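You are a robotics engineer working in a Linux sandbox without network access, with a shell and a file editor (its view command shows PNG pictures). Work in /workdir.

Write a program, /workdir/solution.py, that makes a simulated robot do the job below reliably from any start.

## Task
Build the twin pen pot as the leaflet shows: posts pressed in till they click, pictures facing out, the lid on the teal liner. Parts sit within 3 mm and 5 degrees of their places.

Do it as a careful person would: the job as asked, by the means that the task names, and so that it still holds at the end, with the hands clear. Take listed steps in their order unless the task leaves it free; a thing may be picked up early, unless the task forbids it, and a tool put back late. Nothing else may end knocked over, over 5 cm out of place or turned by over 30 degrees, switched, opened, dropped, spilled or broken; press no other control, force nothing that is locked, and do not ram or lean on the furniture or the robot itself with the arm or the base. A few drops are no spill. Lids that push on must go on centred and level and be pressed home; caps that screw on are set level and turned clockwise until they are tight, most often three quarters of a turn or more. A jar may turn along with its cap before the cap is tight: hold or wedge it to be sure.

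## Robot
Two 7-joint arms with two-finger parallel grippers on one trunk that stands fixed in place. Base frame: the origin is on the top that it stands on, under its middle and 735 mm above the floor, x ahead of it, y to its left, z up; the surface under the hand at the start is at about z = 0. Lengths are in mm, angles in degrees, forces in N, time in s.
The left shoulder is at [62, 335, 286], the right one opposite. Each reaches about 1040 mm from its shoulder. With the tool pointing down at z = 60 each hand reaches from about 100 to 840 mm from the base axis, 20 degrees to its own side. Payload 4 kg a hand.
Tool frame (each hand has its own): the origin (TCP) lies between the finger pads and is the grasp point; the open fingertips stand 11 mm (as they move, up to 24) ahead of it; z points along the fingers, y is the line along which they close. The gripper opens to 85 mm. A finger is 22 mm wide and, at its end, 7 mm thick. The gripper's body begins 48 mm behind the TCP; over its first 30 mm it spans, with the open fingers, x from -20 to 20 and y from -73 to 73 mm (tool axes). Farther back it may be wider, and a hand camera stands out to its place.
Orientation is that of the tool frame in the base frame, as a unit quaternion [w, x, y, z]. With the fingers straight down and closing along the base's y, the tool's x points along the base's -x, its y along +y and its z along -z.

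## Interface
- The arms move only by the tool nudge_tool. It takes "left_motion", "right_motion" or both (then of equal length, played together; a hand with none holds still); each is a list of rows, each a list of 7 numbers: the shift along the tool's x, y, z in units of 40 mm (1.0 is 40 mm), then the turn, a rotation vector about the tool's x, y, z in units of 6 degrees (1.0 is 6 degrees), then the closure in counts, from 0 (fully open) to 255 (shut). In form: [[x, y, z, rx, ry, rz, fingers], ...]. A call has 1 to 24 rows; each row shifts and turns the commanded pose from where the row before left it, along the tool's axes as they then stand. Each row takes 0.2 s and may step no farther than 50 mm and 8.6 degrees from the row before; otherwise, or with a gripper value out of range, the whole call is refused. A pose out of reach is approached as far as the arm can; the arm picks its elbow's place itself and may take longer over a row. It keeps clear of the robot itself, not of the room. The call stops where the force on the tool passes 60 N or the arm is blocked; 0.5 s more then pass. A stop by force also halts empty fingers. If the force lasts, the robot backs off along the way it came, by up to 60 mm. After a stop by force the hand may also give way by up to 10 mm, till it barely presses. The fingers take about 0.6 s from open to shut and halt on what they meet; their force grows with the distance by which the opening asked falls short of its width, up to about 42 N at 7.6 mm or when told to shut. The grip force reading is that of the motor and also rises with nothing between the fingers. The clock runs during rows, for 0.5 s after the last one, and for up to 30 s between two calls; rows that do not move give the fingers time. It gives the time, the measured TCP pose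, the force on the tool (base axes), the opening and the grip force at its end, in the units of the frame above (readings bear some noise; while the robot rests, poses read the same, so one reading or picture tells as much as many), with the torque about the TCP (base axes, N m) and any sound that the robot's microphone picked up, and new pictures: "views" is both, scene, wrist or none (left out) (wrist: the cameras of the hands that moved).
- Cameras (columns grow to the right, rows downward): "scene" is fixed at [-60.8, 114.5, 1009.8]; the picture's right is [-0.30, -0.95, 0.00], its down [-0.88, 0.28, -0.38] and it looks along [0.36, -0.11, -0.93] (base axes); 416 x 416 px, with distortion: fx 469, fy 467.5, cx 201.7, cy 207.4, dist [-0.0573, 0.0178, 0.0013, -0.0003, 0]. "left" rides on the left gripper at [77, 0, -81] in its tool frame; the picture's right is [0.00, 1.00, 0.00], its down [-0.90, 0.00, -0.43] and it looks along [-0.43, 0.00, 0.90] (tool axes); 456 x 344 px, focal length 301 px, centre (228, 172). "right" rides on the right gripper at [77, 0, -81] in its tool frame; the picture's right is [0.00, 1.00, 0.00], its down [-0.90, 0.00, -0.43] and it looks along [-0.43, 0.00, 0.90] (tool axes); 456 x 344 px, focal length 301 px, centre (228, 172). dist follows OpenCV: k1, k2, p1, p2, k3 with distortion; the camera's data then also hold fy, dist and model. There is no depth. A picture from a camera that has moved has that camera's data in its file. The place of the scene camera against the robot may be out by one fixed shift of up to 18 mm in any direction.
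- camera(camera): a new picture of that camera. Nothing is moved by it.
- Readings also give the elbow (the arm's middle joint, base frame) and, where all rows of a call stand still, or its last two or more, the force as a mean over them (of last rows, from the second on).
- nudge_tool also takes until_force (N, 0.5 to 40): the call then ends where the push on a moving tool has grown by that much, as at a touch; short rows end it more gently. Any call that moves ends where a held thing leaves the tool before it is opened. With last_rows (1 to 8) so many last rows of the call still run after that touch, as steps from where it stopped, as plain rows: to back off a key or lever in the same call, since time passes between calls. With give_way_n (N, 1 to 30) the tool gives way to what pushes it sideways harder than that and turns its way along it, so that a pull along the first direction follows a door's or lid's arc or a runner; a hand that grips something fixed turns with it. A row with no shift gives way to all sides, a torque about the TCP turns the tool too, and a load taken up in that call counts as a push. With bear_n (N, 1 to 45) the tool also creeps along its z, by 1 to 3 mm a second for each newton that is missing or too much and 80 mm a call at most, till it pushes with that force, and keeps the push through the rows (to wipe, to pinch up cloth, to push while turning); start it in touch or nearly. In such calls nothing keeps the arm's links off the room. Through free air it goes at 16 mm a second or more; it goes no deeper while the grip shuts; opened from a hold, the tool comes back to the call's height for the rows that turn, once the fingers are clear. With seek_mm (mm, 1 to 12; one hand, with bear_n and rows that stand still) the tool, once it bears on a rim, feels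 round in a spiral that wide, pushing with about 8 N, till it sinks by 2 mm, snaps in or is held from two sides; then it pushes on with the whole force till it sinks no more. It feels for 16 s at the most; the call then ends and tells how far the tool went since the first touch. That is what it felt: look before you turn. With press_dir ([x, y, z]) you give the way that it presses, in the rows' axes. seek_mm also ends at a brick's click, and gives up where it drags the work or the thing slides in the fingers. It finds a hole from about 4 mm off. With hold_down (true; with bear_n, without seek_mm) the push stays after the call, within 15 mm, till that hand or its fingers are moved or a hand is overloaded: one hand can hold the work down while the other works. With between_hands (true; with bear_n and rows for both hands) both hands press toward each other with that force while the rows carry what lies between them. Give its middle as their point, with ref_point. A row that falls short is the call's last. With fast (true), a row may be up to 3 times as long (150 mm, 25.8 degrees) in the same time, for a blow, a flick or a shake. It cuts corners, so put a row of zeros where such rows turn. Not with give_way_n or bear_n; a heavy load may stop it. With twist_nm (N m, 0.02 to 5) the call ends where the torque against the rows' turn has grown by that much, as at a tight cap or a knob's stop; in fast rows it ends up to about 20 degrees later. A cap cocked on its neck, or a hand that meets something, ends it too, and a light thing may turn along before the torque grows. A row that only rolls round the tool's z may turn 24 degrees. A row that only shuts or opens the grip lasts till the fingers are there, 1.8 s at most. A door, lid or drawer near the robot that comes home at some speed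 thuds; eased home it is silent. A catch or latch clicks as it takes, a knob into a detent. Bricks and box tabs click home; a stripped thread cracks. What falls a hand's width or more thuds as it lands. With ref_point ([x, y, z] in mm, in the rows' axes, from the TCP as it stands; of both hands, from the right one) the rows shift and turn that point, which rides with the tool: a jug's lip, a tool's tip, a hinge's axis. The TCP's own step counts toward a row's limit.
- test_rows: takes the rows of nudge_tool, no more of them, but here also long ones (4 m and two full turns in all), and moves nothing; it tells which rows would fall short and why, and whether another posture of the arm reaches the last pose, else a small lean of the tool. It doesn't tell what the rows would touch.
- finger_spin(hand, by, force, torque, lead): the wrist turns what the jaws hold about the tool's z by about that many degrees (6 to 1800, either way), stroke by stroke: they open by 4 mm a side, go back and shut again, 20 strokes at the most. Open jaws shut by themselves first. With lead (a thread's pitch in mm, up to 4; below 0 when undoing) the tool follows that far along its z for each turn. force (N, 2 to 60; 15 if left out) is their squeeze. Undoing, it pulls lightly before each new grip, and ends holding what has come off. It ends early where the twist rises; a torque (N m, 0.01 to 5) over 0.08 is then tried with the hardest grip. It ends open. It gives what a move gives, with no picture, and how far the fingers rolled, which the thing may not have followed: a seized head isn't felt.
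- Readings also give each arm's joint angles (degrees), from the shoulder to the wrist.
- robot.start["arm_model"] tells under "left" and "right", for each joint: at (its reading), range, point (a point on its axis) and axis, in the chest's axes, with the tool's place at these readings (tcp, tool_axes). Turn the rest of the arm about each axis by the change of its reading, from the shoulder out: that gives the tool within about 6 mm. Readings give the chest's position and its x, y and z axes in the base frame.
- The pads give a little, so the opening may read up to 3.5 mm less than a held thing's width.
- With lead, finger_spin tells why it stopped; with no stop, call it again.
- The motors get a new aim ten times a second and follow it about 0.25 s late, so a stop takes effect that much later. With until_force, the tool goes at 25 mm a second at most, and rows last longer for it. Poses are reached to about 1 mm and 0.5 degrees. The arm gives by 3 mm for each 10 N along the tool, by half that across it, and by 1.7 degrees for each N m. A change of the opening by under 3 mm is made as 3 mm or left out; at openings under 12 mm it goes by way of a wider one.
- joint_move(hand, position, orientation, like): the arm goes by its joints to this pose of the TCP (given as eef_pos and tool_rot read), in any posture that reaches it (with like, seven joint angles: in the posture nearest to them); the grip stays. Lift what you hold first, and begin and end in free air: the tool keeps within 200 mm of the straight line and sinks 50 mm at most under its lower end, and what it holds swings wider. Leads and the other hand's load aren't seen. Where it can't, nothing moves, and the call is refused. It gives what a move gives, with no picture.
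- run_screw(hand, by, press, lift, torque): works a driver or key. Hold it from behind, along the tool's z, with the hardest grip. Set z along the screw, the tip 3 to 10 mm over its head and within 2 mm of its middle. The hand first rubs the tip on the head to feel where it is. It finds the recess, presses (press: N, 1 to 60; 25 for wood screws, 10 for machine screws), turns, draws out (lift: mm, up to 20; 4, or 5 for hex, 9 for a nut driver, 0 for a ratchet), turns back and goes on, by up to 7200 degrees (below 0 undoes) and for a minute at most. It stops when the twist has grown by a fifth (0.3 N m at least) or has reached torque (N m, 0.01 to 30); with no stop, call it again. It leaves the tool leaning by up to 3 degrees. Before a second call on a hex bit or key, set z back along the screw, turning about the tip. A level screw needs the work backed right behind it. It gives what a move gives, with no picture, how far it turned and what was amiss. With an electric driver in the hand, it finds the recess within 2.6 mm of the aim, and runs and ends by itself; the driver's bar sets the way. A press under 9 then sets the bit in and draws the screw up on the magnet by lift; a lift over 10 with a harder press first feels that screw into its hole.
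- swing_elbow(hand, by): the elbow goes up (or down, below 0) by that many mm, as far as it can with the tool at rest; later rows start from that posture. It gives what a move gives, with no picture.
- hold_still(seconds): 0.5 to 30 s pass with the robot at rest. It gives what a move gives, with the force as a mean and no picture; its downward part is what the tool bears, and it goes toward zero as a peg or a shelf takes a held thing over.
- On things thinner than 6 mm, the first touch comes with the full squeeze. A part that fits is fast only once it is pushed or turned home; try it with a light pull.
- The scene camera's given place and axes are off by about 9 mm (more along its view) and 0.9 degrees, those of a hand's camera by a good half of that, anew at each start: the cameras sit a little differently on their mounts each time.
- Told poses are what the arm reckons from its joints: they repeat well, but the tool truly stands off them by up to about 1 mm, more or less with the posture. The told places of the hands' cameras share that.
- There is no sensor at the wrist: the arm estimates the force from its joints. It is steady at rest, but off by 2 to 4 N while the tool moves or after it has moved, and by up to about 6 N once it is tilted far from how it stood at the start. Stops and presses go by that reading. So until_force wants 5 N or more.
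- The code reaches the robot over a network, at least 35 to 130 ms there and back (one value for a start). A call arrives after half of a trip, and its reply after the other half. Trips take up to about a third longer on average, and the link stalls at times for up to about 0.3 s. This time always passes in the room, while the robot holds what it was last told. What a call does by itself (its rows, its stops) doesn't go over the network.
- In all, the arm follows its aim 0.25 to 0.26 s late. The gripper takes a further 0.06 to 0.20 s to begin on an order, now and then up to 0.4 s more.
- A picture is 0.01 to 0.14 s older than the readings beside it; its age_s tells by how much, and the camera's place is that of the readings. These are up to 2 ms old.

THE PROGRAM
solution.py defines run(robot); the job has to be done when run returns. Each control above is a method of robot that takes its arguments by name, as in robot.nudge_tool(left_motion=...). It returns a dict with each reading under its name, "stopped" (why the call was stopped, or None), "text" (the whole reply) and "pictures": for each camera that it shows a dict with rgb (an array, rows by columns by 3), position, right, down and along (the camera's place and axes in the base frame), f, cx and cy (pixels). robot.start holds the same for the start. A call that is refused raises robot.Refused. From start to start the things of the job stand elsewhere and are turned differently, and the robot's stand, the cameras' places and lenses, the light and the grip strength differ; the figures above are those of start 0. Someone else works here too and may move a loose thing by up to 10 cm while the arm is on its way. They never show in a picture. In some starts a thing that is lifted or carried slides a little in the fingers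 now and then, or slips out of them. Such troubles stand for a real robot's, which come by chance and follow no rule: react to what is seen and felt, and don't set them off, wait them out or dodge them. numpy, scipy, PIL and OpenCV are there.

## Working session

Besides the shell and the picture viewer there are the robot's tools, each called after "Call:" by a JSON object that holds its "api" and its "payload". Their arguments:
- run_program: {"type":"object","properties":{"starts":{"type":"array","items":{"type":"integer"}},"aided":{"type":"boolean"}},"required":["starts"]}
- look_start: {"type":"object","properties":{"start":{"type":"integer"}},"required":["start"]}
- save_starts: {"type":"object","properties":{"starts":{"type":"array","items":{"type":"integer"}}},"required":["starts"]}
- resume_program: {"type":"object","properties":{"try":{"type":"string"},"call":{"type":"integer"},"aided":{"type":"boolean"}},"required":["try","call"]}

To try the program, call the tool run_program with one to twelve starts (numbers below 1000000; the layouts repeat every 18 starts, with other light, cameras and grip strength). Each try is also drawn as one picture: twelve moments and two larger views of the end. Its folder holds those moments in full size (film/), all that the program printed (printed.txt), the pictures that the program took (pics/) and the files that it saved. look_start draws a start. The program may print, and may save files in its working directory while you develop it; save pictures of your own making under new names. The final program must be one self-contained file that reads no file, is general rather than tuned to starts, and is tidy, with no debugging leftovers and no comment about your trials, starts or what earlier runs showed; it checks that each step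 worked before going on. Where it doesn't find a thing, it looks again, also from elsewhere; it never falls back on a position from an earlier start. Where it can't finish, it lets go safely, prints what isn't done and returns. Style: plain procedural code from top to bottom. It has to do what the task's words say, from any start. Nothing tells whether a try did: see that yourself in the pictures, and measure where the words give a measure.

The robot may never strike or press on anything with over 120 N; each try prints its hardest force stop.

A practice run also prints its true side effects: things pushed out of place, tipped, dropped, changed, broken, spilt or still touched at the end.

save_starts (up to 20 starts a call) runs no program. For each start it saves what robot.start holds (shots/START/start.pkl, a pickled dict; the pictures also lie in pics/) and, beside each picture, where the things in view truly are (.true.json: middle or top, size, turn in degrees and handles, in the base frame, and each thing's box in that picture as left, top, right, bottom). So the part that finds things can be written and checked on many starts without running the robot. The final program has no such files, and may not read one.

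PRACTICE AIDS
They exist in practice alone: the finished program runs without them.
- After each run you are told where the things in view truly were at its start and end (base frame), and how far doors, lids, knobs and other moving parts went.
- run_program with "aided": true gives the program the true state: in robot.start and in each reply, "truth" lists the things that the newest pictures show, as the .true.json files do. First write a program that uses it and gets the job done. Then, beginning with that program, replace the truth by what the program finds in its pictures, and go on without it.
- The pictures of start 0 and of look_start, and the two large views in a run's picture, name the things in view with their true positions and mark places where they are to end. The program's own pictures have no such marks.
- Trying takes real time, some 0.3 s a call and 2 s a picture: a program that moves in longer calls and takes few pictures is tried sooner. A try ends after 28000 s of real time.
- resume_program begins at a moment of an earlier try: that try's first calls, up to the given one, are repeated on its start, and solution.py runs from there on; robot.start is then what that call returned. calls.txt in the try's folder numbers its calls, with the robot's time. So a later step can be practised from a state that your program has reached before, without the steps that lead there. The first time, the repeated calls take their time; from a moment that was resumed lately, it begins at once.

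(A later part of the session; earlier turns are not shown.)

```bash
cd /workdir && wc -l src/*.py && cat mk.sh && cat src/a_parts.py src/b_motion.py
```

```text
  188 src/a_parts.py
  151 src/b_motion.py
  198 src/c_vision.py
   23 src/d_hand.py
  202 src/e_world.py
  146 src/f_stray.py
  514 src/g_job.py
 1422 total
#!/bin/bash
# mk.sh [final | extra.py]
cd /workdir; cat src/*.py > solution.py
if [ "$1" != final ]; then cat dev/wrap.py $1 >> solution.py; fi
python3 -c "import runpy; runpy.run_path('solution.py')" && wc -l solution.py
"""Builds the twin pen pot: posts, pink panels, picture panels, top frame, liners, lid.

Each part is found by matching its known shape to the pictures of the hand cameras, which are
first calibrated on the plinth. Lengths are in mm, angles in degrees, poses are 4 x 4 matrices.
"""
import functools
import itertools

import cv2
import numpy as np
from numpy.linalg import inv, norm
from scipy.optimize import least_squares
from scipy.spatial import cKDTree
from scipy.spatial.transform import Rotation


# ---------------------------------------------------------------- poses

def pose_of(shift=(0, 0, 0), turn=(0, 0, 0)):
    pose = np.eye(4)
    pose[:3, :3] = cv2.Rodrigues(np.radians(np.array(turn, float)))[0]
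    pose[:3, 3] = shift
    return pose


def at(x=0, y=0, z=0, yaw=0):
    return pose_of((x, y, z), (0, 0, yaw))


def pitched(angle):
    return pose_of(turn=(0, angle, 0))


def turn_of(pose):
    return Rotation.from_matrix(pose[:3, :3]).as_rotvec(degrees=True)


def apply(pose, points):
    return np.asarray(points) @ pose[:3, :3].T + pose[:3, 3]


def tilt_of(pose):
    return np.degrees(np.arccos(np.clip(pose[2, 2], -1, 1)))


def apart(a, b):
    """The distance and the angle between two poses."""
    return norm(a[:3, 3] - b[:3, 3]), norm(turn_of(inv(a) @ b))


# ---------------------------------------------------------------- the kit

def box(x, y, low, high, size_x, size_y):
    return [(x - size_x / 2, y - size_y / 2, low), (x + size_x / 2, y + size_y / 2, high)]


def loop(corners):
    return list(zip(corners, corners[1:] + corners[:1]))


def rim(x, y, z, size_x, size_y):
    return loop([(x + a * size_x / 2, y + b * size_y / 2, z) for a, b in CORNERS])


def wires(solid):
    """The twelve edges of a box."""
    corners = itertools.product(*np.transpose(solid))
    return [(a, b) for a, b in itertools.combinations(corners, 2) if np.count_nonzero(np.subtract(a, b)) == 1]


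def bounds_of(solids):
    return np.array([solids[:, 0].min(0), solids[:, 1].max(0)])


def levels_of(part, pose):
    """The least and the greatest z of a part at a pose."""
    spans = part["solids"] * pose[2, :3]
    return pose[2, 3] + spans.min(1).sum(1).min(), pose[2, 3] + spans.max(1).sum(1).max()


def shape_of(edges, solids):
    """Points along the edges of a part, with the boxes that it is made of."""
    points, ways, weights = [], [], []
    for a, b in np.array(edges, float):
        length = norm(b - a)
        count = max(3, int(length / 2.5))
        margin = min(0.3, 1.5 / length)
        points += [a + t * (b - a) for t in np.linspace(margin, 1 - margin, count)]
        ways += [(b - a) / length] * count
        weights += [(3 / count) ** 0.5] * count
    points, weights, solids = np.array(points), np.array(weights), np.array(solids, float)
    return dict(points=points, ways=np.array(ways), weights=weights, solids=solids, bounds=bounds_of(solids),
                middle=points[weights == weights.min()].mean(0))


def blocks(solids, marks=()):
    """A shape of plain boxes, with further edges on them."""
    return shape_of([edge for solid in solids for edge in wires(solid)] + list(marks), solids)


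def post_shape():
    side = [((8, -8, 70), (8, -3.5, 70)), ((8, 3.5, 70), (8, 8, 70)), ((4, -3.5, 70), (4, 3.5, 70)),
            ((8, 8, 0), (8, 8, 70)), ((5, -5, -12), (5, 5, -12)), ((5, 5, -12), (5, 5, 0))]
    for s in (-1, 1):
        side += [((4, 3.5 * s, 70), (8, 3.5 * s, 70)), ((8, 2.4 * s, 0), (8, 2.4 * s, 66)),
                 ((8, 2.4 * s, 0), (8, 8 * s, 0))]
    edges = [apply(at(yaw=yaw), edge) for yaw in (0, 90, 180, 270) for edge in side]
    solids = [box(0, 0, -12, 0, 10, 10), box(0, 0, 0, 70, 8, 8), box(0, 0, 70, 73, 6, 6),
              box(0, 0, 73, 75.5, 4.5, 4.5)]
    for a, b in CORNERS:
        solids += [box(5.2 * a, 5.2 * b, 0, 66, 5.6, 5.6), box(5.75 * a, 5.75 * b, 65, 70, 4.5, 4.5)]
    return shape_of(edges, solids)


CORNERS = [(-1, -1), (1, -1), (1, 1), (-1, 1)]
HOLES = [(x, y) for y in (-64, 0, 64) for x in (32, -32)]
PLINTH = blocks([box(0, 0, -26, 0, 96, 160)], [e for x, y in HOLES for e in rim(x, y, 0, 10.4, 10.4)])
PANEL = blocks([box(0, 0, 0, 69, 55, 4)])
FRAME = shape_of(wires(box(0, 0, 0, 6, 82, 146)) + [e for x, y in HOLES for e in rim(x, y, 6, 7.5, 7.5)]
                 + [e for y in (-32, 32) for z in (0, 6) for e in rim(0, y, z, 48, 48)],
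                 [box(x, 0, 0, 6, 17, 146) for x in (-32.5, 32.5)]
                 + [box(0, y, 0, 6, 82, 17 if y else 16) for y in (-64.5, 0, 64.5)])
LINER = shape_of(wires(box(0, 0, 0, 88, 46, 46)) + rim(0, 0, 88, 42, 42),
                 [box(x, 0, 0, 88, 2, 46) for x in (-22, 22)] + [box(0, y, 0, 88, 46, 2) for y in (-22, 22)]
                 + [box(0, 0, 0, 2, 46, 46)])
LID = shape_of(wires(box(0, 0, 0, 3, 46, 46)),
               [box(0, 0, -7, 0, 41, 41), box(0, 0, 0, 3, 46, 46), box(0, 0, 3, 17.5, 14, 14)])
FLOOR = shape_of([((0, 0, 0), (1, 0, 0))], [box(0, 0, -200, 0, 2000, 2000)])

# A part's origin lies in the face that it rests on in the pot (the plinth's in its top), and the
# fingers close along its y. rest: its origin over the mat as laid out; repeat: the turn after which
# it looks the same; width: between the fingers; depth: how far they reach past its top; travel: from
# where it meets its seat to where it is home; push: the force that it is pressed home with.
KIT = {
    "plinth": dict(PLINTH, colour="brown", rest=26, repeat=180),
    "post": dict(post_shape(), colour="wood", rest=13, repeat=90, width=16, depth=36.5, travel=12, push=26),
    "pink panel": dict(PANEL, colour="pink", rest=0, repeat=180, width=4, depth=33, travel=70, push=8),
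    "picture panel": dict(PANEL, colour="white", rest=0, repeat=180, width=4, depth=33, travel=70, push=8),
    "top frame": dict(FRAME, colour="white", rest=12, repeat=180, width=16, depth=16, travel=5.5, push=18),
    "teal liner": dict(LINER, colour="teal", rest=0, repeat=90, width=46, depth=10.5, travel=76, push=18),
    "red liner": dict(LINER, colour="red", rest=0, repeat=90, width=46, depth=10.5, travel=76, push=18),
    "lid": dict(LID, colour="white", rest=7, repeat=90, width=14, depth=13, travel=7, push=24),
}

# Ranges of log(red / green), of log(blue / green) and of the brightness over the picture's median.
COLOURS = {
    "brown": [(0.03, 0.6), (-0.5, 0.08), (0.2, 1.9)],
    "wood": [(0.08, 0.55), (-0.85, -0.14), (0.5, 9)],
    "pink": [(0.3, 0.8), (-0.17, 0.3), (0.5, 9)],
    "white": [(-0.13, 0.14), (-0.18, 0.14), (1.05, 9)],
    "teal": [(-2.5, -0.35), (-0.2, 0.2), (0.1, 9)],
    "red": [(0.68, 3), (-0.25, 0.5), (0.1, 9)],
}

# The leaflet's steps: which part goes where on the plinth. A panel's picture is on its +y face.
STEPS = ([("post", at(x, y)) for x, y in HOLES]
         + [("pink panel", at(0, y)) for y in (64, 0, -64)]
         + [("picture panel", at(x, y, 0, -90 * np.sign(x))) for x in (-32, 32) for y in (32, -32)]
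         + [("top frame", at(z=70)), ("teal liner", at(0, -32, 0, 90)), ("red liner", at(0, 32, 0, 90)),
            ("lid", at(0, -32, 88))])


# ---------------------------------------------------------------- the hands

SIDE = {"left": 1, "right": -1}
DOWN = pitched(180)
PAD = 10        # the middle of the pads' hold, ahead of the TCP
WRIST = 310     # the wrist joint, behind the TCP


def finger_reach(opening):
    """How far the fingertips stand ahead of the TCP."""
    return np.sqrt(57 ** 2 - (opening / 2 - 5) ** 2) - 33


def finger_solids(opening):
    tip, inner = finger_reach(opening), opening / 2
    layers = [(0, 7.5, 11, 0), (6, 16, 8, -7), (8, 24, 14, -34), (12, min(50, 73 - inner), 20, -52)]
    return np.array([box(0, s * (inner + (a + b) / 2), -48, tip + end, 2 * half, b - a)
                     for s in (-1, 1) for a, b, half, end in layers])


@functools.cache
def hand_shape(opening):
    """The fingers, the gripper's body and the camera."""
    return blocks(list(finger_solids(opening)) + [box(0, 0, -78, -48, 40, 130), box(0, 0, -160, -78, 80, 84),
                                                  box(75, 0, -115, -62, 46, 50)])


def tool_pose(reply, hand):
    w, x, y, z = reply[hand + "_tool_rot"]
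    return pose_of(reply[hand + "_eef_pos"], Rotation.from_quat([x, y, z, w]).as_rotvec(degrees=True))


def tool_now(job, hand):
    return tool_pose(job["reply"], hand)


def opening_now(job, hand):
    return job["reply"][hand + "_gripper_width"]


def wrist_of(job, hand, tool):
    """Where the wrist is from the shoulder, and that direction's bearing."""
    wrist = apply(tool, (0, 0, -WRIST)) - job["shoulder"][hand]
    return wrist, np.degrees(np.arctan2(wrist[1], wrist[0]))


def stance_of(job, hand, tool):
    """A tool pose as place, lean and yaw, with the yaw counted within the wrist's one turn."""
    axis = np.cross(tool[:3, 2], (0, 0, 1))
    lean = axis / (norm(axis) + 1e-12) * np.degrees(np.arctan2(norm(axis), -tool[2, 2]))
    upright = pose_of(turn=-lean) @ tool
    yaw = np.degrees(np.arctan2(-upright[1, 0], -upright[0, 0]))
    bearing = wrist_of(job, hand, tool)[1]
    return np.r_[tool[:3, 3], lean, bearing + (yaw - bearing) % 360]


def ease_of(job, hand, tool):
    """How far the arm is from its limits at a tool pose: below 0 out of reach, 1 at ease."""
    wrist, bearing = wrist_of(job, hand, tool)
    span = norm(wrist)
    upper, fore = job["arm"]
    rise = np.arcsin(wrist[2] / span) + np.arccos(min((upper ** 2 + span ** 2 - fore ** 2) / (2 * upper * span), 1))
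    forearm = (wrist - apply(at(yaw=bearing), (upper * np.cos(rise), 0, upper * np.sin(rise)))) @ tool[:3, :3]
    bend, roll = np.degrees(np.arctan2([norm(forearm[:2]), forearm[1]], [forearm[2], forearm[0]]))
    twist = max(abs(roll), abs(stance_of(job, hand, tool)[6] - bearing - 180))
    off_trunk = norm(apply(tool, [(0, 0, 0), (100, 0, -90), (0, 0, -WRIST)])[:, :2], axis=1).min()
    return min((span - 255) / 40, (705 - span) / 60, (165 - twist) / 30, (113 - bend) / 15, (bend - 8) / 12,
               (off_trunk - 90) / 100, 1)


# ---------------------------------------------------------------- moving

FADING = (1.2, -1, 0.8, -0.6, 0.4, -0.2, 0, 0)


def line(job, hand, start, end, step):
    """The poses of the rows from one tool pose to another, with a soft start and end."""
    a, b = stance_of(job, hand, start), stance_of(job, hand, end)
    count = int(np.ceil(max(norm((b - a)[:3]) / step, (norm((b - a)[3:6]) + abs(b - a)[6]) / 8.2, 1)))
    stances = [a + (b - a) * t for t in np.r_[(np.arange(count) + 0.5) / count, 1]]
    return [pose_of(s[:3], s[3:6]) @ at(yaw=s[6]) @ DOWN for s in stances]


def drive(job, hand, path, views="none", **options):
    """Takes the tool through the poses, one a row. Tells whether it arrived."""
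    steps = [inv(a) @ b for a, b in zip([job["aim"][hand]] + path, path)]
    rows = [np.r_[s[:3, 3] / 40, turn_of(s) / 6, job["closure"][hand]].tolist() for s in steps]
    stopped = None
    while rows and not stopped:
        batch, rows = rows[:24], rows[24:]
        reply = job["robot"].nudge_tool(**{hand + "_motion": batch}, views="none" if rows else views, **options)
        job["reply"], stopped = reply, reply["stopped"]
        job["heard"] += [text for text in reply["text"].splitlines() if text.startswith("heard")]
    distance, angle = apart(path[-1], tool_now(job, hand))
    job["aim"][hand] = tool_now(job, hand) if stopped or distance > 6 or angle > 2 else path[-1]
    return not stopped and distance <= 6 and angle <= 2


def move(job, hand, goals, step=42, rest=0, **options):
    corners = [job["aim"][hand]] + goals
    path = [pose for a, b in zip(corners, goals) if max(apart(a, b)) > 0.01 for pose in line(job, hand, a, b, step)]
    return drive(job, hand, path + goals[-1:] * (rest if path else 1), **options)


def shake(goal):
    """A fading wobble about a pose, which frees the joints from sticking short of it."""
    return [at(*size * np.array([1, 0.8, 0.5])) @ goal for size in FADING]


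def closure_for(opening):
    return round(np.interp(opening, [0, 8.4, 25.2, 85], [255, 230, 180, 0]))


def grip(job, hand, opening):
    job["closure"][hand] = closure_for(opening)
    drive(job, hand, [job["aim"][hand]])


def raised(tool, level):
    return at(z=max(level - tool[2, 3], 0)) @ tool


def over_top(job, hand, goal):
    """The corners of a way to a pose on which the hand and its load clear everything."""
    load = job["loads"].get(hand)
    level = job["skyline"] + 22 + (max(np.ptp(load["part"]["bounds"][:, 2]) + 12, 50) if load else 25)
    return [raised(job["aim"][hand], level), raised(goal, level), goal]


def park_pose(hand):
    return at(360, 540 * SIDE[hand], 290, 90 * SIDE[hand]) @ DOWN


def unwind(job, hand):
    """Parks an arm at its own side, with its elbow straight up."""
    side, tool = SIDE[hand], park_pose(hand)
    bearing = wrist_of(job, hand, tool)[1]
    twist = stance_of(job, hand, tool)[6] - bearing - 180
    job["reply"] = job["robot"].joint_move(
        hand=hand, position=tool[:3, 3].tolist(), like=[-side * bearing, 12, 0, 95, 0, 73, -side * twist],
        orientation=np.roll(Rotation.from_matrix(tool[:3, :3]).as_quat(), 1).tolist())
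    job["aim"][hand] = tool_now(job, hand)


def park(job, hand):
    """Takes a hand out of the way to its own side, turning it no more than it has to."""
    goal = job["aim"][hand].copy()
    goal[:3, 3] = park_pose(hand)[:3, 3]
    if apart(goal, job["aim"][hand])[0] > 20:
        bearing = wrist_of(job, hand, park_pose(hand))[1]
        yaw = np.clip(stance_of(job, hand, job["aim"][hand])[6], bearing + 40, bearing + 320)
        move(job, hand, over_top(job, hand, at(*goal[:3, 3], yaw) @ DOWN))


def other_hand(hand):
    return "left" if hand == "right" else "right"


def look(job, hand, goals, settle=False):
    """Moves through the poses and takes a picture at rest at the last."""
    if settle:
        arrived = drive(job, hand, line(job, hand, job["aim"][hand], goals[-1], 5) + shake(goals[-1]), "wrist")
    else:
        arrived = move(job, hand, goals, rest=2, views="wrist")
    if not arrived:
        drive(job, hand, [job["aim"][hand]], "wrist")
    distance, angle = apart(job["aim"][hand], tool_now(job, hand))
    if settle or distance > 1.3 or angle > 0.35:
        job["aim"][hand] = tool_now(job, hand)
    return view_of(job["reply"], hand)


def aimed_at(job, hand, target, distance, yaw, lean):
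    """The tool pose from which the hand's camera sees a point in the clear part of its picture."""
    tool = at(yaw=yaw) @ pitched(lean) @ DOWN
    return at(*(target - apply(tool @ job["eye"][hand], (0, -0.1 * distance, distance)))) @ tool
```

```bash
cd /workdir && cat src/c_vision.py src/d_hand.py
```

```text
# ---------------------------------------------------------------- seeing

def view_of(reply, hand):
    picture = reply["pictures"][hand]
    told = at(*picture["position"])
    told[:3, :3] = np.array([picture["right"], picture["down"], picture["along"]]).T
    return dict(hand=hand, told=told, tool=tool_pose(reply, hand), image=picture["rgb"].astype(np.float32),
                f=picture["f"], centre=np.array([picture["cx"], picture["cy"]]),
                fingers=finger_solids(reply[hand + "_gripper_width"]))


def camera_of(job, view):
    return view["told"] @ job["mount"][view["hand"]]


def project(view, camera, points):
    local = (points - camera[:3, 3]) @ camera[:3, :3]
    return local[..., :2] / np.maximum(local[..., 2:], 1) * view["f"] + view["centre"]


def sample(image, pixels, how=cv2.INTER_LINEAR):
    return cv2.remap(image, pixels.astype(np.float32), None, how, borderMode=cv2.BORDER_REPLICATE)


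def in_picture(view, pixels):
    return ((pixels > 3) & (pixels < np.array(view["image"].shape[1::-1]) - 4)).all(-1)


def hidden(eye, points, pose, solids):
    """Which points lie behind one of the boxes, seen from the eye."""
    back = inv(pose)
    eye = apply(back, eye)
    rays = (apply(back, points) - eye)[:, None] + 1e-9
    a, b = (solids[:, 0] + 0.02 - eye) / rays, (solids[:, 1] - 0.02 - eye) / rays
    enter, leave = np.minimum(a, b).max(-1), np.maximum(a, b).min(-1)
    return ((enter < leave) & (enter < 1) & (leave > 0)).any(1)


def visible(job, view, part, pose, others):
    """The indices of a part's edge points that a view shows."""
    camera = camera_of(job, view)
    points = apply(pose, part["points"])
    keep = np.flatnonzero(in_picture(view, project(view, camera, points)))
    screens = [(pose, part["solids"]), (view["tool"], view["fingers"])]
    for where, solids in screens + [(p, other["solids"]) for other, p in others]:
        keep = keep[~hidden(camera[:3, 3], points[keep], where, solids)]
    return keep


def colour_mask(view, colour, gain=1):
    image = cv2.GaussianBlur(view["image"], (0, 0), 0.8) + 4
    light = image.mean(2)
    red, green, blue = np.log(image).transpose(2, 0, 1)
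    measures = red - green, blue - green, gain * light / np.median(light)
    return np.all([(m > low) & (m < high) for m, (low, high) in zip(measures, COLOURS[colour])], 0).astype(np.float32)


def edge_field(image):
    """Cosine and sine of twice the direction across the edge at each pixel, fading where there is none."""
    smooth = cv2.GaussianBlur(np.log(image + 25), (0, 0), 0.7)
    du, dv = cv2.Sobel(smooth, cv2.CV_32F, 1, 0) / 8, cv2.Sobel(smooth, cv2.CV_32F, 0, 1) / 8
    uu, vv, uv = (du * du).sum(2), (dv * dv).sum(2), (du * dv).sum(2)
    return np.dstack([uu - vv, 2 * uv]) / (uu + vv + 0.06 ** 2)[..., None]


def free_of_fingers(job, view):
    camera = camera_of(job, view)
    mask = np.ones(view["image"].shape[:2], np.float32)
    for solid in view["fingers"]:
        corners = project(view, camera, apply(view["tool"], list(itertools.product(*solid.T))))
        cv2.fillConvexPoly(mask, cv2.convexHull(corners.astype(np.int32)), 0)
    return cv2.erode(mask, np.ones((5, 5)))


def plan_view(job, views, colour, grid):
    """Edges and colour of several views, laid over each other on a level grid."""
    total, weight = 0, 1e-3
    for view in views:
        camera = camera_of(job, view)
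        pixels = project(view, camera, grid)
        trust = (sample(free_of_fingers(job, view), pixels) * in_picture(view, pixels)
                 * (300 / norm(grid - camera[:3, 3], axis=2)) ** 3)
        layers = np.dstack([edge_field(sample(view["image"], pixels)), sample(colour_mask(view, colour), pixels)])
        total, weight = total + layers * trust[..., None], weight + trust
    return (total / weight[..., None]).astype(np.float32)


def search(job, views, part, lying, area, count=1):
    """The best places in an area for a part that lies so over the base's origin, as (score, pose)."""
    points, ways = apply(lying, part["points"]), part["ways"] @ lying[:3, :3].T
    level = points[:, 2].max()
    top = points[:, 2] > level - 0.1
    spots = (points[top, 0] + 1j * points[top, 1])
    across = -(ways[top, 0] + 1j * ways[top, 1]) ** 2 * part["weights"][top] / part["weights"][top].sum()
    faces = np.array([x + 1j * y for low, high in np.sort(apply(lying, part["solids"]), axis=1)
                      if abs(high[2] - level) < 0.1
                      for x in np.arange(low[0] + 1, high[0], 2) for y in np.arange(low[1] + 1, high[1], 2)])
    cell = 2.0 if abs(spots).max() > 60 else 1.0
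    radius = int(abs(spots).max() / cell) + 2
    margin = radius * cell
    xs, ys = (np.arange(low - margin, high + margin, cell) for low, high in np.transpose(area))
    layers = plan_view(job, views, part["colour"], np.dstack(np.meshgrid(xs, ys, [level])))
    best, best_yaw = np.zeros((2, len(ys), len(xs)))
    repeat = part["repeat"] if abs(lying[2, 2]) > 0.99 else 360
    for yaw in np.linspace(0, repeat, int(repeat * radius / 90), endpoint=False):
        spin = np.exp(1j * np.radians(yaw))
        marks = [(spots, (across * spin ** 2).real), (spots, (across * spin ** 2).imag), (faces, 1 / len(faces))]
        answers = []
        for layer, (where, value) in enumerate(marks):
            cells = np.round(where * spin / cell) + radius * (1 + 1j)
            stencil = np.zeros((2 * radius + 1, 2 * radius + 1), np.float32)
            np.add.at(stencil, (cells.imag.astype(int), cells.real.astype(int)), value)
            answers.append(cv2.filter2D(layers[..., layer], -1, stencil, borderType=cv2.BORDER_CONSTANT))
        score = (answers[0] + answers[1]) * np.minimum(answers[2] / 0.7, 1)
        best_yaw[score > best] = yaw
        best = np.maximum(best, score)
    best[:radius] = best[-radius:] = best[:, :radius] = best[:, -radius:] = 0
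    found = []
    for _ in range(count):
        row, column = np.unravel_index(best.argmax(), best.shape)
        found.append((best[row, column], at(xs[column], ys[row], 0, best_yaw[row, column]) @ lying))
        cv2.circle(best, (int(column), int(row)), int(max(radius * 1.3, 22)), 0, -1)
    return found


def match_edges(job, view, part, pose, others, reach):
    """Looks across each visible edge of a part for the picture's edge, within reach (pixels)."""
    camera = camera_of(job, view)
    keep = visible(job, view, part, pose, others)
    points = part["points"][keep]
    pixels = project(view, camera, apply(pose, points))
    along = project(view, camera, apply(pose, points + 0.1 * part["ways"][keep])) - pixels
    along /= norm(along, axis=1, keepdims=True) + 1e-12
    across = along[:, ::-1] * [1, -1]
    match = dict(view=view, points=points, pixels=pixels, across=across, weights=part["weights"][keep],
                 found=np.zeros(len(keep), bool))
    if not len(keep):
        return match
    a, b = cKDTree(pixels).query_pairs(4, output_type="ndarray").T
    gap = abs(((pixels[a] - pixels[b]) * across[a]).sum(1))
    merged = (abs((along[a] * along[b]).sum(1)) > 0.95) & (gap > 0.05) & (gap < 2)
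    match["weights"][np.r_[a[merged], b[merged]]] *= 0.05
    steps = np.arange(-reach - 1, reach + 1.1, 0.5)
    line = pixels[:, None] + steps[:, None] * across[:, None]
    profile = sum(sample(view["image"], line + s * along[:, None], cv2.INTER_CUBIC) for s in (-1, 0, 1)) / 3
    slope = norm(profile[:, 2:] - profile[:, :-2], axis=2)
    before, here, after = slope[:, :-2], slope[:, 1:-1], slope[:, 2:]
    peaks = here * ((here >= before) & (here > after) & (here > 6)) * np.exp(-(steps[2:-2] / reach) ** 2)
    pick = np.arange(len(keep)), peaks.argmax(1)
    bend = np.minimum(before[pick] - 2 * here[pick] + after[pick], -1e-3)
    match["found"] = peaks[pick] > 0
    offset = (steps[2:-2][pick[1]] + 0.25 * (before[pick] - after[pick]) / bend) * match["found"]
    match["pixels"] = pixels + offset[:, None] * across
    return match


def misfit(match, camera, pose):
    """How far, in pixels, each edge point lies from the edge that was found for it."""
    pixels = project(match["view"], camera, apply(pose, match["points"]))
    return ((pixels - match["pixels"]) * match["across"]).sum(1)


def penalty(match, camera, pose):
    """Least-squares terms for the misfit, in which stray matches count for little."""
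    error = misfit(match, camera, pose) / 0.4
    return np.sign(error) * np.sqrt(np.log1p(error ** 2) * match["weights"]) * match["found"]


def agreement(job, matches, pose):
    """The share of a part's visible edges that the pictures confirm."""
    good = sum(m["weights"][m["found"] & (abs(misfit(m, camera_of(job, m["view"]), pose)) < 0.9)].sum()
               for m in matches)
    return good / (sum(m["weights"].sum() for m in matches) + 1)


def confirmed(job, view, part, pose, others):
    return agreement(job, [match_edges(job, view, part, pose, others, 1.5)], pose)


def refine(job, views, part, guess, slack, others=(), reaches=(4, 2.5, 1.5), pivot=None):
    """Fits a part's edges to the views. slack: the likely shifts and turns at the pivot. Gives pose, agreement."""
    pivot = guess if pivot is None else pivot
    arm = inv(pivot) @ guess
    change = np.zeros(6)

    def moved(x):
        return pivot @ pose_of(x[:3], x[3:]) @ arm

    def terms(x):
        pose = moved(x)
        return np.concatenate([x / slack] + [penalty(m, camera_of(job, m["view"]), pose) for m in matches])

    for reach in reaches:
        matches = [match_edges(job, view, part, moved(change), others, reach) for view in views]
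        change = least_squares(terms, change, max_nfev=25, xtol=1e-4).x
    return moved(change), agreement(job, matches, moved(change))


def cross_edges(part, grasp):
    """The part with only the edges that lie across the fingers: they show how far it has slid."""
    keep = abs(part["ways"] @ grasp[2, :3]) < 0.7
    return dict(part, **{key: part[key][keep] for key in ("points", "ways", "weights")})


def grasp_seen(job, views, load, others=()):
    """The pose of the held part in the tool's frame. The first view is that of the hand which holds it."""
    part, grasp, tool = load["part"], load["grasp"], views[0]["tool"]
    slack = [0.4 + 2 * load["doubt"], 0.3, 0.7, 0.3, 0.1 + load["doubt"], 1]
    overlap = finger_reach(load["width"]) - levels_of(part, grasp)[0]
    slides = range(2 * round((overlap - load["depth"]) / 2) - 4, int(overlap) + 1, 2)
    fits = []
    for shift, slide in itertools.product((-2, 0, 2) if load["doubt"] else (0,), slides):
        guess = tool @ at(shift, 0, slide) @ grasp
        pose = refine(job, views, part, guess, slack, others, (3, 2, 1.5), tool @ at(z=PAD))[0]
        merit = sum(confirmed(job, view, edges, pose, others)
                    for view in views for edges in (part, cross_edges(part, grasp)))
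        fits.append((merit + 0.1 * (slide == 0) + 0.05 * (shift == 0), inv(tool) @ pose))
    return max(fits, key=lambda fit: fit[0])[1]
```

```bash
cd /workdir && cat src/e_world.py src/f_stray.py
```

```text
# ---------------------------------------------------------------- finding the things

WORK_AREA = np.array([(130, -440), (530, 440)])
STANDING = [3, 3, 0.4, 0.1, 0.1, 3]


def around(pose, reach):
    return pose[:2, 3] + [[-reach], [reach]]


def wide_views(job, hand, shift=0):
    """Pictures of a hand's half of the table."""
    side, middle = SIDE[hand], WORK_AREA[:, 0].mean() + shift
    park(job, other_hand(hand))
    goals = [aimed_at(job, hand, (middle + x, side * y, 0), 410, side * yaw, 14)
             for x, y, yaw in ((20, 260, 115), (-10, 150, 60), (0, -40, 80))]
    return [look(job, hand, over_top(job, hand, goal)) for goal in goals]


def fit_mount(job, hand, matches):
    """The camera's mount and the plinth's pose that explain the plinth's edges in all views."""
    def unpack(x):
        return pose_of(x[:3], x[3:6]), job["plinth"] @ at(*x[6:])

    def errors(x):
        mount, plinth = unpack(x)
        return np.concatenate([x[:6] / [8, 8, 8, 1, 1, 1]] + [misfit(m, m["view"]["told"] @ mount, plinth)[m["found"]]
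                                                              for m in matches])

    start = np.r_[job["mount"][hand][:3, 3], turn_of(job["mount"][hand]), np.zeros(4)]
    job["mount"][hand], job["plinth"] = unpack(least_squares(errors, start, loss="soft_l1", f_scale=0.3).x)


def calibrate(job, hand):
    """Finds how a hand's camera sits on its mount, from views of the plinth. Tells whether they agree."""
    plinth, views, matches = KIT["plinth"], [], []
    for yaw, distance, lean in ((45, 215, -10), (100, 300, 20), (170, 215, -12), (235, 230, 18)):
        goal = aimed_at(job, hand, job["plinth"][:3, 3], distance, SIDE[hand] * yaw, lean)
        view = look(job, hand, over_top(job, hand, raised(goal, job["skyline"] + 47)))
        guesses = [search(job, [view], plinth, at(z=job["plinth"][2, 3] + rise), around(job["plinth"], 40))[0]
                   for rise in (-16, -8, 0, 8, 16)]
        pose, share = refine(job, [view], plinth, max(guesses, key=lambda g: g[0])[1], [5, 5, 10, 1, 1, 3])
        if share < 0.45:
            return False
        views.append(view)
        matches.append(match_edges(job, view, plinth, pose, (), 1.5))
    fit_mount(job, hand, matches)
    matches = [match_edges(job, view, plinth, job["plinth"], (), 1.5) for view in views]
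    fit_mount(job, hand, matches)
    return min(agreement(job, [match], job["plinth"]) for match in matches) > 0.6


def spot_plinth(job, views):
    """Finds the plinth roughly, in single views of a camera that needn't be calibrated yet."""
    fits = [refine(job, [view], KIT["plinth"], guess, [5, 5, 15, 1, 1, 3]) for view in views for level in (24, 44)
            for score, guess in search(job, [view], KIT["plinth"], at(z=level), WORK_AREA, 2) if score > 0.2]
    pose, share = max(fits, key=lambda fit: fit[1], default=(at(), 0))
    job["plinth"] = at(*pose[:3, 3], (turn_of(pose)[2] + 90) % 180 - 90)
    return share > 0.72


def get_bearings(job):
    """Finds the plinth and calibrates both cameras on it. Gives the wide views taken on the way."""
    all_views = []
    for hand in ("right", "left"):
        for shift in (0, 40, -40, 0):
            views = wide_views(job, hand, shift)
            if spot_plinth(job, views) and calibrate(job, hand):
                break
        else:
            raise RuntimeError("the plinth can't be found")
        all_views += views
    job["mat"] = job["plinth"][2, 3] - KIT["plinth"]["rest"]
    return all_views


def take_stock(job, views, kinds):
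    """Notes where the parts of these kinds stand that are still to be used."""
    for kind in kinds:
        part = KIT[kind]
        wanted = [k for k, _ in STEPS[len(job["built"]):]].count(kind)
        found = search(job, views, part, at(z=job["mat"] + part["rest"]), WORK_AREA, wanted + 2)
        job["loose"][kind] = [pose for score, pose in found if score > 0.35 and not on_plinth(job, pose)][:wanted]


def rack_of(poses, low, high, margin, slot):
    """The board that some parts of a kind stand in, as shape and pose."""
    spots = apply(inv(poses[0]), [pose[:3, 3] for pose in poses])[:, :2]
    board = box(*(spots.min(0) + spots.max(0)) / 2, low, high, *(np.ptp(spots, axis=0) + margin))
    return blocks([board], [edge for spot in spots for edge in rim(*spot, high, *slot)]), poses[0]


def note_stands(job):
    """Notes the racks and rails under the parts as they are laid out."""
    racks = [("post", -13, 0, (36, 36), (11, 11)), ("pink panel", 0, 12, (76, 36), (56, 5)),
             ("picture panel", 0, 12, (76, 36), (56, 5))]
    rails = blocks([box(0, y, -12, 0, 36, 8) for y in (-64, 64)])
    job["stands"] = ([rack_of(job["loose"][kind], *sizes) for kind, *sizes in racks if job["loose"][kind]]
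                     + [(rails, pose) for pose in job["loose"]["top frame"]])


def on_plinth(job, pose):
    return (abs(apply(inv(job["plinth"]), pose[:3, 3])[:2]) < PLINTH["bounds"][1, :2]).all()


def pot_shape(job, kinds):
    """The pot as built so far, with the edges of its parts of these kinds."""
    parts = [("plinth", at())] + job["built"]
    shown = [(KIT[kind], place) for kind, place in parts if kind in kinds]
    solids = np.vstack([np.sort(apply(place, KIT[kind]["solids"]), axis=1) for kind, place in parts])
    return dict(points=np.vstack([apply(place, part["points"]) for part, place in shown]),
                ways=np.vstack([part["ways"] @ place[:3, :3].T for part, place in shown]),
                weights=np.concatenate([part["weights"] for part, _ in shown]),
                solids=solids, bounds=bounds_of(solids))


def loose_things(job):
    return [(KIT[kind], pose) for kind, poses in job["loose"].items() for pose in poses]


def built_things(job):
    return [(KIT[kind], job["plinth"] @ place) for kind, place in [("plinth", at())] + job["built"]]


def note_skyline(job):
    job["skyline"] = max(levels_of(*thing)[1] for thing in loose_things(job) + built_things(job))


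def all_things(job):
    return loose_things(job) + [(pot_shape(job, KIT), job["plinth"])] + job["stands"]


def gap_between(a, b):
    """How far two things, each a shape and a pose, are from touching."""
    gaps = [50]
    for (edges, here), (body, there) in ((a, b), (b, a)):
        points = apply(inv(there) @ here, edges["points"])
        near = points[np.maximum(body["bounds"][0] - points, points - body["bounds"][1]).max(1) < 12][:, None]
        if len(near):
            gaps.append(np.maximum(body["solids"][:, 0] - near, near - body["solids"][:, 1]).max(2).min())
    return min(gaps)


def clearance(tool, opening, things):
    return min(gap_between((hand_shape(opening), tool), thing) for thing in things)


def pot_seen(job, views, guess, held=(), rise=0.1):
    """Fits the pot, standing on the mat, to the views. Once it has its frame, which has play, that alone counts."""
    pot = pot_shape(job, ["top frame"] if "top frame" in dict(job["built"]) else ["plinth", "post"])
    sink, screens, fits = job["mat"] + KIT["plinth"]["rest"] - guess[2, 3], loose_things(job) + list(held), []
    for x, y in sorted(itertools.product(range(-8, 9, 4), repeat=2), key=norm):
        fits.append(refine(job, views, pot, at(x, y, sink) @ guess, [2, 2, rise, 0.001, 0.001, 1.5], screens))
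        if fits[-1][1] > 0.75:
            break
    return max(fits, key=lambda fit: fit[1])


def track_pot(job, views, held=()):
    """Updates the plinth's pose. Tells whether the views show the pot about where it was."""
    pose, share = pot_seen(job, views, job["plinth"], held)
    if share > 0.65:
        job["plinth"] = pose
    return share > 0.65


def views_around(job, hand, spot, distance):
    """Pictures of a spot from all the sides that a hand can look from."""
    park(job, other_hand(hand))
    job["closure"][hand] = 0
    goals = []
    for yaw in range(distance, distance + 360, 72):
        choice = [raised(aimed_at(job, hand, spot, distance, yaw, lean), job["skyline"] + 80) for lean in (-8, 5, 20)]
        goals += [goal for goal in choice if ease_of(job, hand, goal) > 0.3][:1]
    now = stance_of(job, hand, job["aim"][hand])[6]
    goals.sort(key=lambda goal: stance_of(job, hand, goal)[6], reverse=bool(now > 180 - 40 * SIDE[hand]))
    return [look(job, hand, over_top(job, hand, goal)) for goal in goals or [job["aim"][hand]]]


def find_pot(job, hand):
    """Looks for the pot from all sides, with a hand that is free, when it isn't where it was."""
    was = job["plinth"]
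    for distance in (330, 420):
        views = views_around(job, hand, was[:3, 3], distance)
        guesses = [guess if apart(guess, was)[1] < 90 else guess @ at(yaw=180)
                   for _, guess in search(job, views, KIT["plinth"], at(z=was[2, 3]), around(was, 130), 2)]
        pose, share = max((pot_seen(job, views, guess) for guess in guesses + [was]), key=lambda fit: fit[1])
        if share > 0.6:
            job["plinth"] = pose
            return park(job, hand)
    raise RuntimeError("the pot can't be found")


def free_spot(job):
    """The place on the mat that is farthest from all the things around it."""
    taken = np.vstack([apply(pose, part["points"])[:, :2] for part, pose in all_things(job)])
    spots = np.array(list(itertools.product(*np.linspace(taken.min(0) + 70, taken.max(0) - 70, 40).T)))
    room = cKDTree(taken).query(spots)[0] - norm(spots - WORK_AREA.mean(0), axis=1) / 10
    return at(*spots[room.argmax()], job["mat"])



# ---------------------------------------------------------------- finding a part that lies anyhow

def direction_bins(along):
    return np.round(np.arctan2(along[..., 1], along[..., 0]) * (12 / np.pi)).astype(int) % 12


def cells_of(view, pixels):
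    """The rows and columns of the nearest pixels within the picture."""
    cells = np.clip(pixels[..., ::-1] + 0.5, 0, np.array(view["image"].shape[:2]) - 1).astype(int)
    return cells[..., 0], cells[..., 1]


def clues_of(job, view, colour):
    """Where a view has a colour, and for twelve directions how far it is to such an edge that nothing known explains."""
    camera, things = camera_of(job, view), all_things(job)
    mask = cv2.morphologyEx(colour_mask(view, colour, 2), cv2.MORPH_OPEN, np.ones((3, 3))) * free_of_fingers(job, view)
    smooth = cv2.GaussianBlur(np.log(view["image"] + 25), (0, 0), 0.8)
    edges = cv2.Canny(((smooth - 3.2) * 100).astype(np.uint8), 20, 45, L2gradient=True) * cv2.dilate(mask, np.ones((5, 5)))
    field = edge_field(view["image"])
    angle = np.arctan2(-field[..., 1], -field[..., 0])
    known = np.zeros((12, *edges.shape), np.uint8)
    for part, pose in things:
        keep = visible(job, view, part, pose, things)
        pixels = project(view, camera, apply(pose, part["points"][keep]))
        along = project(view, camera, apply(pose, (part["points"] + part["ways"])[keep])) - pixels
        known[(direction_bins(along), *cells_of(view, pixels))] = 1
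    distances = []
    for k in range(12):
        explained = cv2.dilate(known[np.arange(k - 1, k + 2) % 12].max(0), np.ones((5, 5)))
        strange = (edges > 0) & (np.cos(angle - k * np.pi / 6) > 0.8) & (explained == 0)
        distances.append(cv2.distanceTransform((~strange).astype(np.uint8), cv2.DIST_L2, 3))
    return dict(view, camera=camera, mask=mask, distances=np.array(distances))


def likeness(clues, part, places, turns, blur):
    """How well a part, with its middle at each of these places, fits the clues. Mere clutter counts for little."""
    facing = [np.flatnonzero(~hidden(eye, part["points"], at(), part["solids"]))
              for eye in itertools.product((-300, 300), repeat=3)]
    facing = np.array([shown[np.linspace(0, len(shown) - 1, 48).astype(int)] for shown in facing])
    spots, axes = part["points"] - part["middle"], turns.as_matrix().transpose(0, 2, 1)
    body = 0.87 * spots[::len(spots) // 16] @ axes + places[:, None]
    shares = []
    for clue in clues:
        camera = clue["camera"]
        shown = facing[(turns.inv().apply(camera[:3, 3] - places) > 0) @ [4, 2, 1]]
        points = spots[shown] @ axes + places[:, None]
        pixels = project(clue, camera, points)
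        along = project(clue, camera, points + part["ways"][shown] @ axes) - pixels
        near = 1 / (1 + (clue["distances"] / blur) ** 2)
        outline = (near - near.mean(0))[(direction_bins(along), *cells_of(clue, pixels))] * in_picture(clue, pixels)
        colour = clue["mask"][cells_of(clue, project(clue, camera, body))]
        shares.append(outline.mean(1).clip(0) * (1 + colour.mean(1)) / 2)
    return np.mean(np.sqrt(shares), 0)


def stray_guesses(job, clues, part, area):
    """A few rough poses for a part in an area, bred from many random ones, as (likeness, pose)."""
    random, count = np.random.default_rng(0), 40000
    size = norm(part["bounds"][1] - part["middle"])
    places = random.uniform(*np.c_[area, (job["mat"] - 8, job["skyline"] + 45)], (8 * count, 3))
    odds = 1
    for clue in clues:
        busy = cv2.GaussianBlur(clue["mask"] * (clue["distances"].min(0) < 0.7 * size), (0, 0), 0.2 * size)
        odds = odds * busy[cells_of(clue, project(clue, clue["camera"], places))].clip(0.03, 0.5)
    places = random.choice(places, count, p=odds / odds.sum())
    square = np.c_[random.integers(4, size=(count, 2)) * 90, random.uniform(0, 360, count)]
    turns = Rotation.from_euler("zxz", square + random.normal(0, [[0, 0, 0], [30, 30, 0]] * (count // 2)), degrees=True)
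    for blur in (7, 6, 5, 4, 3, 2.5, 2, 1.5, 1.2):
        scores = likeness(clues, part, places, turns, blur)
        order = np.argsort(-scores)
        leaders = order[np.sort(np.unique(np.round(places[order] / (4 + blur)), axis=0, return_index=True)[1])]
        guesses = [(scores[k], pose_of(places[k], turns[k].as_rotvec(degrees=True)) @ at(*-part["middle"]))
                   for k in leaders[:4]]
        brood = np.repeat(leaders[:int(8 * blur ** 2)], 24)
        noise = random.normal(0, 0.7 * blur, (len(brood), 6)) * np.resize(np.linspace(0, 1, 24) ** 0.5, (len(brood), 1))
        places, turns = places[brood] + noise[:, :3], Rotation.from_rotvec(noise[:, 3:] * 1.6 / size) * turns[brood]
    return guesses


def turned(part, pose, turn):
    """The pose of a part turned about its middle."""
    return pose @ pose_of(part["middle"], turn) @ at(*-part["middle"])


def find_stray(job, views, part, area, hunches):
    """The likeliest pose of a part that isn't among the known things, and how sure that is, from 0 to 1."""
    things, fits = all_things(job), [(0, at(), 0)]
    known = np.array([apply(pose, thing["middle"]) for thing, pose in loose_things(job) + built_things(job)])
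    clues = [clues_of(job, view, part["colour"]) for view in views]
    for score, rough in stray_guesses(job, clues, part, area) + [(1, pose) for pose in hunches]:
        for guess in (rough, turned(part, rough, (0, 180, 0))):
            pose, share = refine(job, views, part, guess, [3, 3, 3, 5, 5, 5], things, pivot=guess @ at(*part["middle"]))
            gap = min([levels_of(part, pose)[0] - job["mat"]] + [gap_between((part, pose), thing) for thing in things])
            if norm(known - apply(pose, part["middle"]), axis=1).min() > 6:
                sure = min(share, 2 * score)
                fits.append((sure + 0.04 * pose[2, 2] + 0.02 * min(gap + 1, 0), pose, sure))
    return max(fits, key=lambda fit: fit[0])[1:]


def find_seated(job, views, part, place):
    """The pose at which a part is best seen in its seat, at any depth, and how sure that is."""
    things, edges = all_things(job), cross_edges(part, at())
    fits = [refine(job, views, edges, job["plinth"] @ place @ at(z=z), [0.4, 0.4, 2, 0.4, 0.4, 0.4], things, (3, 1.5))
            for z in np.arange(0, part["travel"], 3)]
    return max(fits, key=lambda fit: fit[1])


def blue_sky(job, view, pose):
    """Above 0 if a view shows the picture upright on a panel's +y face, below 0 if it shows otherwise."""
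    camera = camera_of(job, view)
    spots = [[(x, 2, z) for x in range(-14, 15, 2)] for z in (54, 15, 66)]
    colours = sample(view["image"], project(view, camera, apply(pose, spots))) + 4
    sky, field, margin = np.median(np.log(colours[..., 2] / colours[..., 0]), axis=1)
    sight_line = apply(inv(pose), camera[:3, 3])
    return (sky - max(field, margin) - 0.12) * max(sight_line[1] / norm(sight_line) - 0.1, 0)


def picture_forward(job, views, pose):
    """The pose of a picture panel that has its picture upright on its +y face."""
    poses = [turned(PANEL, pose, turn) for turn in ((0, 0, 0), (0, 0, 180), (0, 180, 0), (180, 0, 0))]
    return max(poses, key=lambda pose: sum(blue_sky(job, view, pose) for view in views))


def locate(job, kind, place, spot):
    """Looks for a missing part, first around a spot and then all over, and notes it as the next to take."""
    part = KIT[kind]
    for spot in [spot] + [(x, y) for y in (0, -260, 260) for x in (380, 230)]:
        target = at(*np.clip(spot[:2], *WORK_AREA), job["mat"])
        hand = "left" if target[1, 3] > 0 else "right"
        for distance, reach, least in ((380, 220, 0.5), (260, 30, 0.78)):
            views = views_around(job, hand, target[:3, 3], distance)
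            pose, sure = find_seated(job, views, part, place)
            if sure < 0.8:
                pose, sure = find_stray(job, views, part, np.minimum(around(target, reach), WORK_AREA[1]))
            target = pose @ at(*part["middle"])
            if sure < least:
                break
        else:
            if tilt_of(pose) < 2:
                pose = at(*target[:3, 3], turn_of(pose)[2]) @ at(*-part["middle"])
            job["loose"][kind].insert(0, picture_forward(job, views, pose) if kind == "picture panel" else pose)
            return note_skyline(job)
    raise RuntimeError(f"the {kind} can't be found")
```

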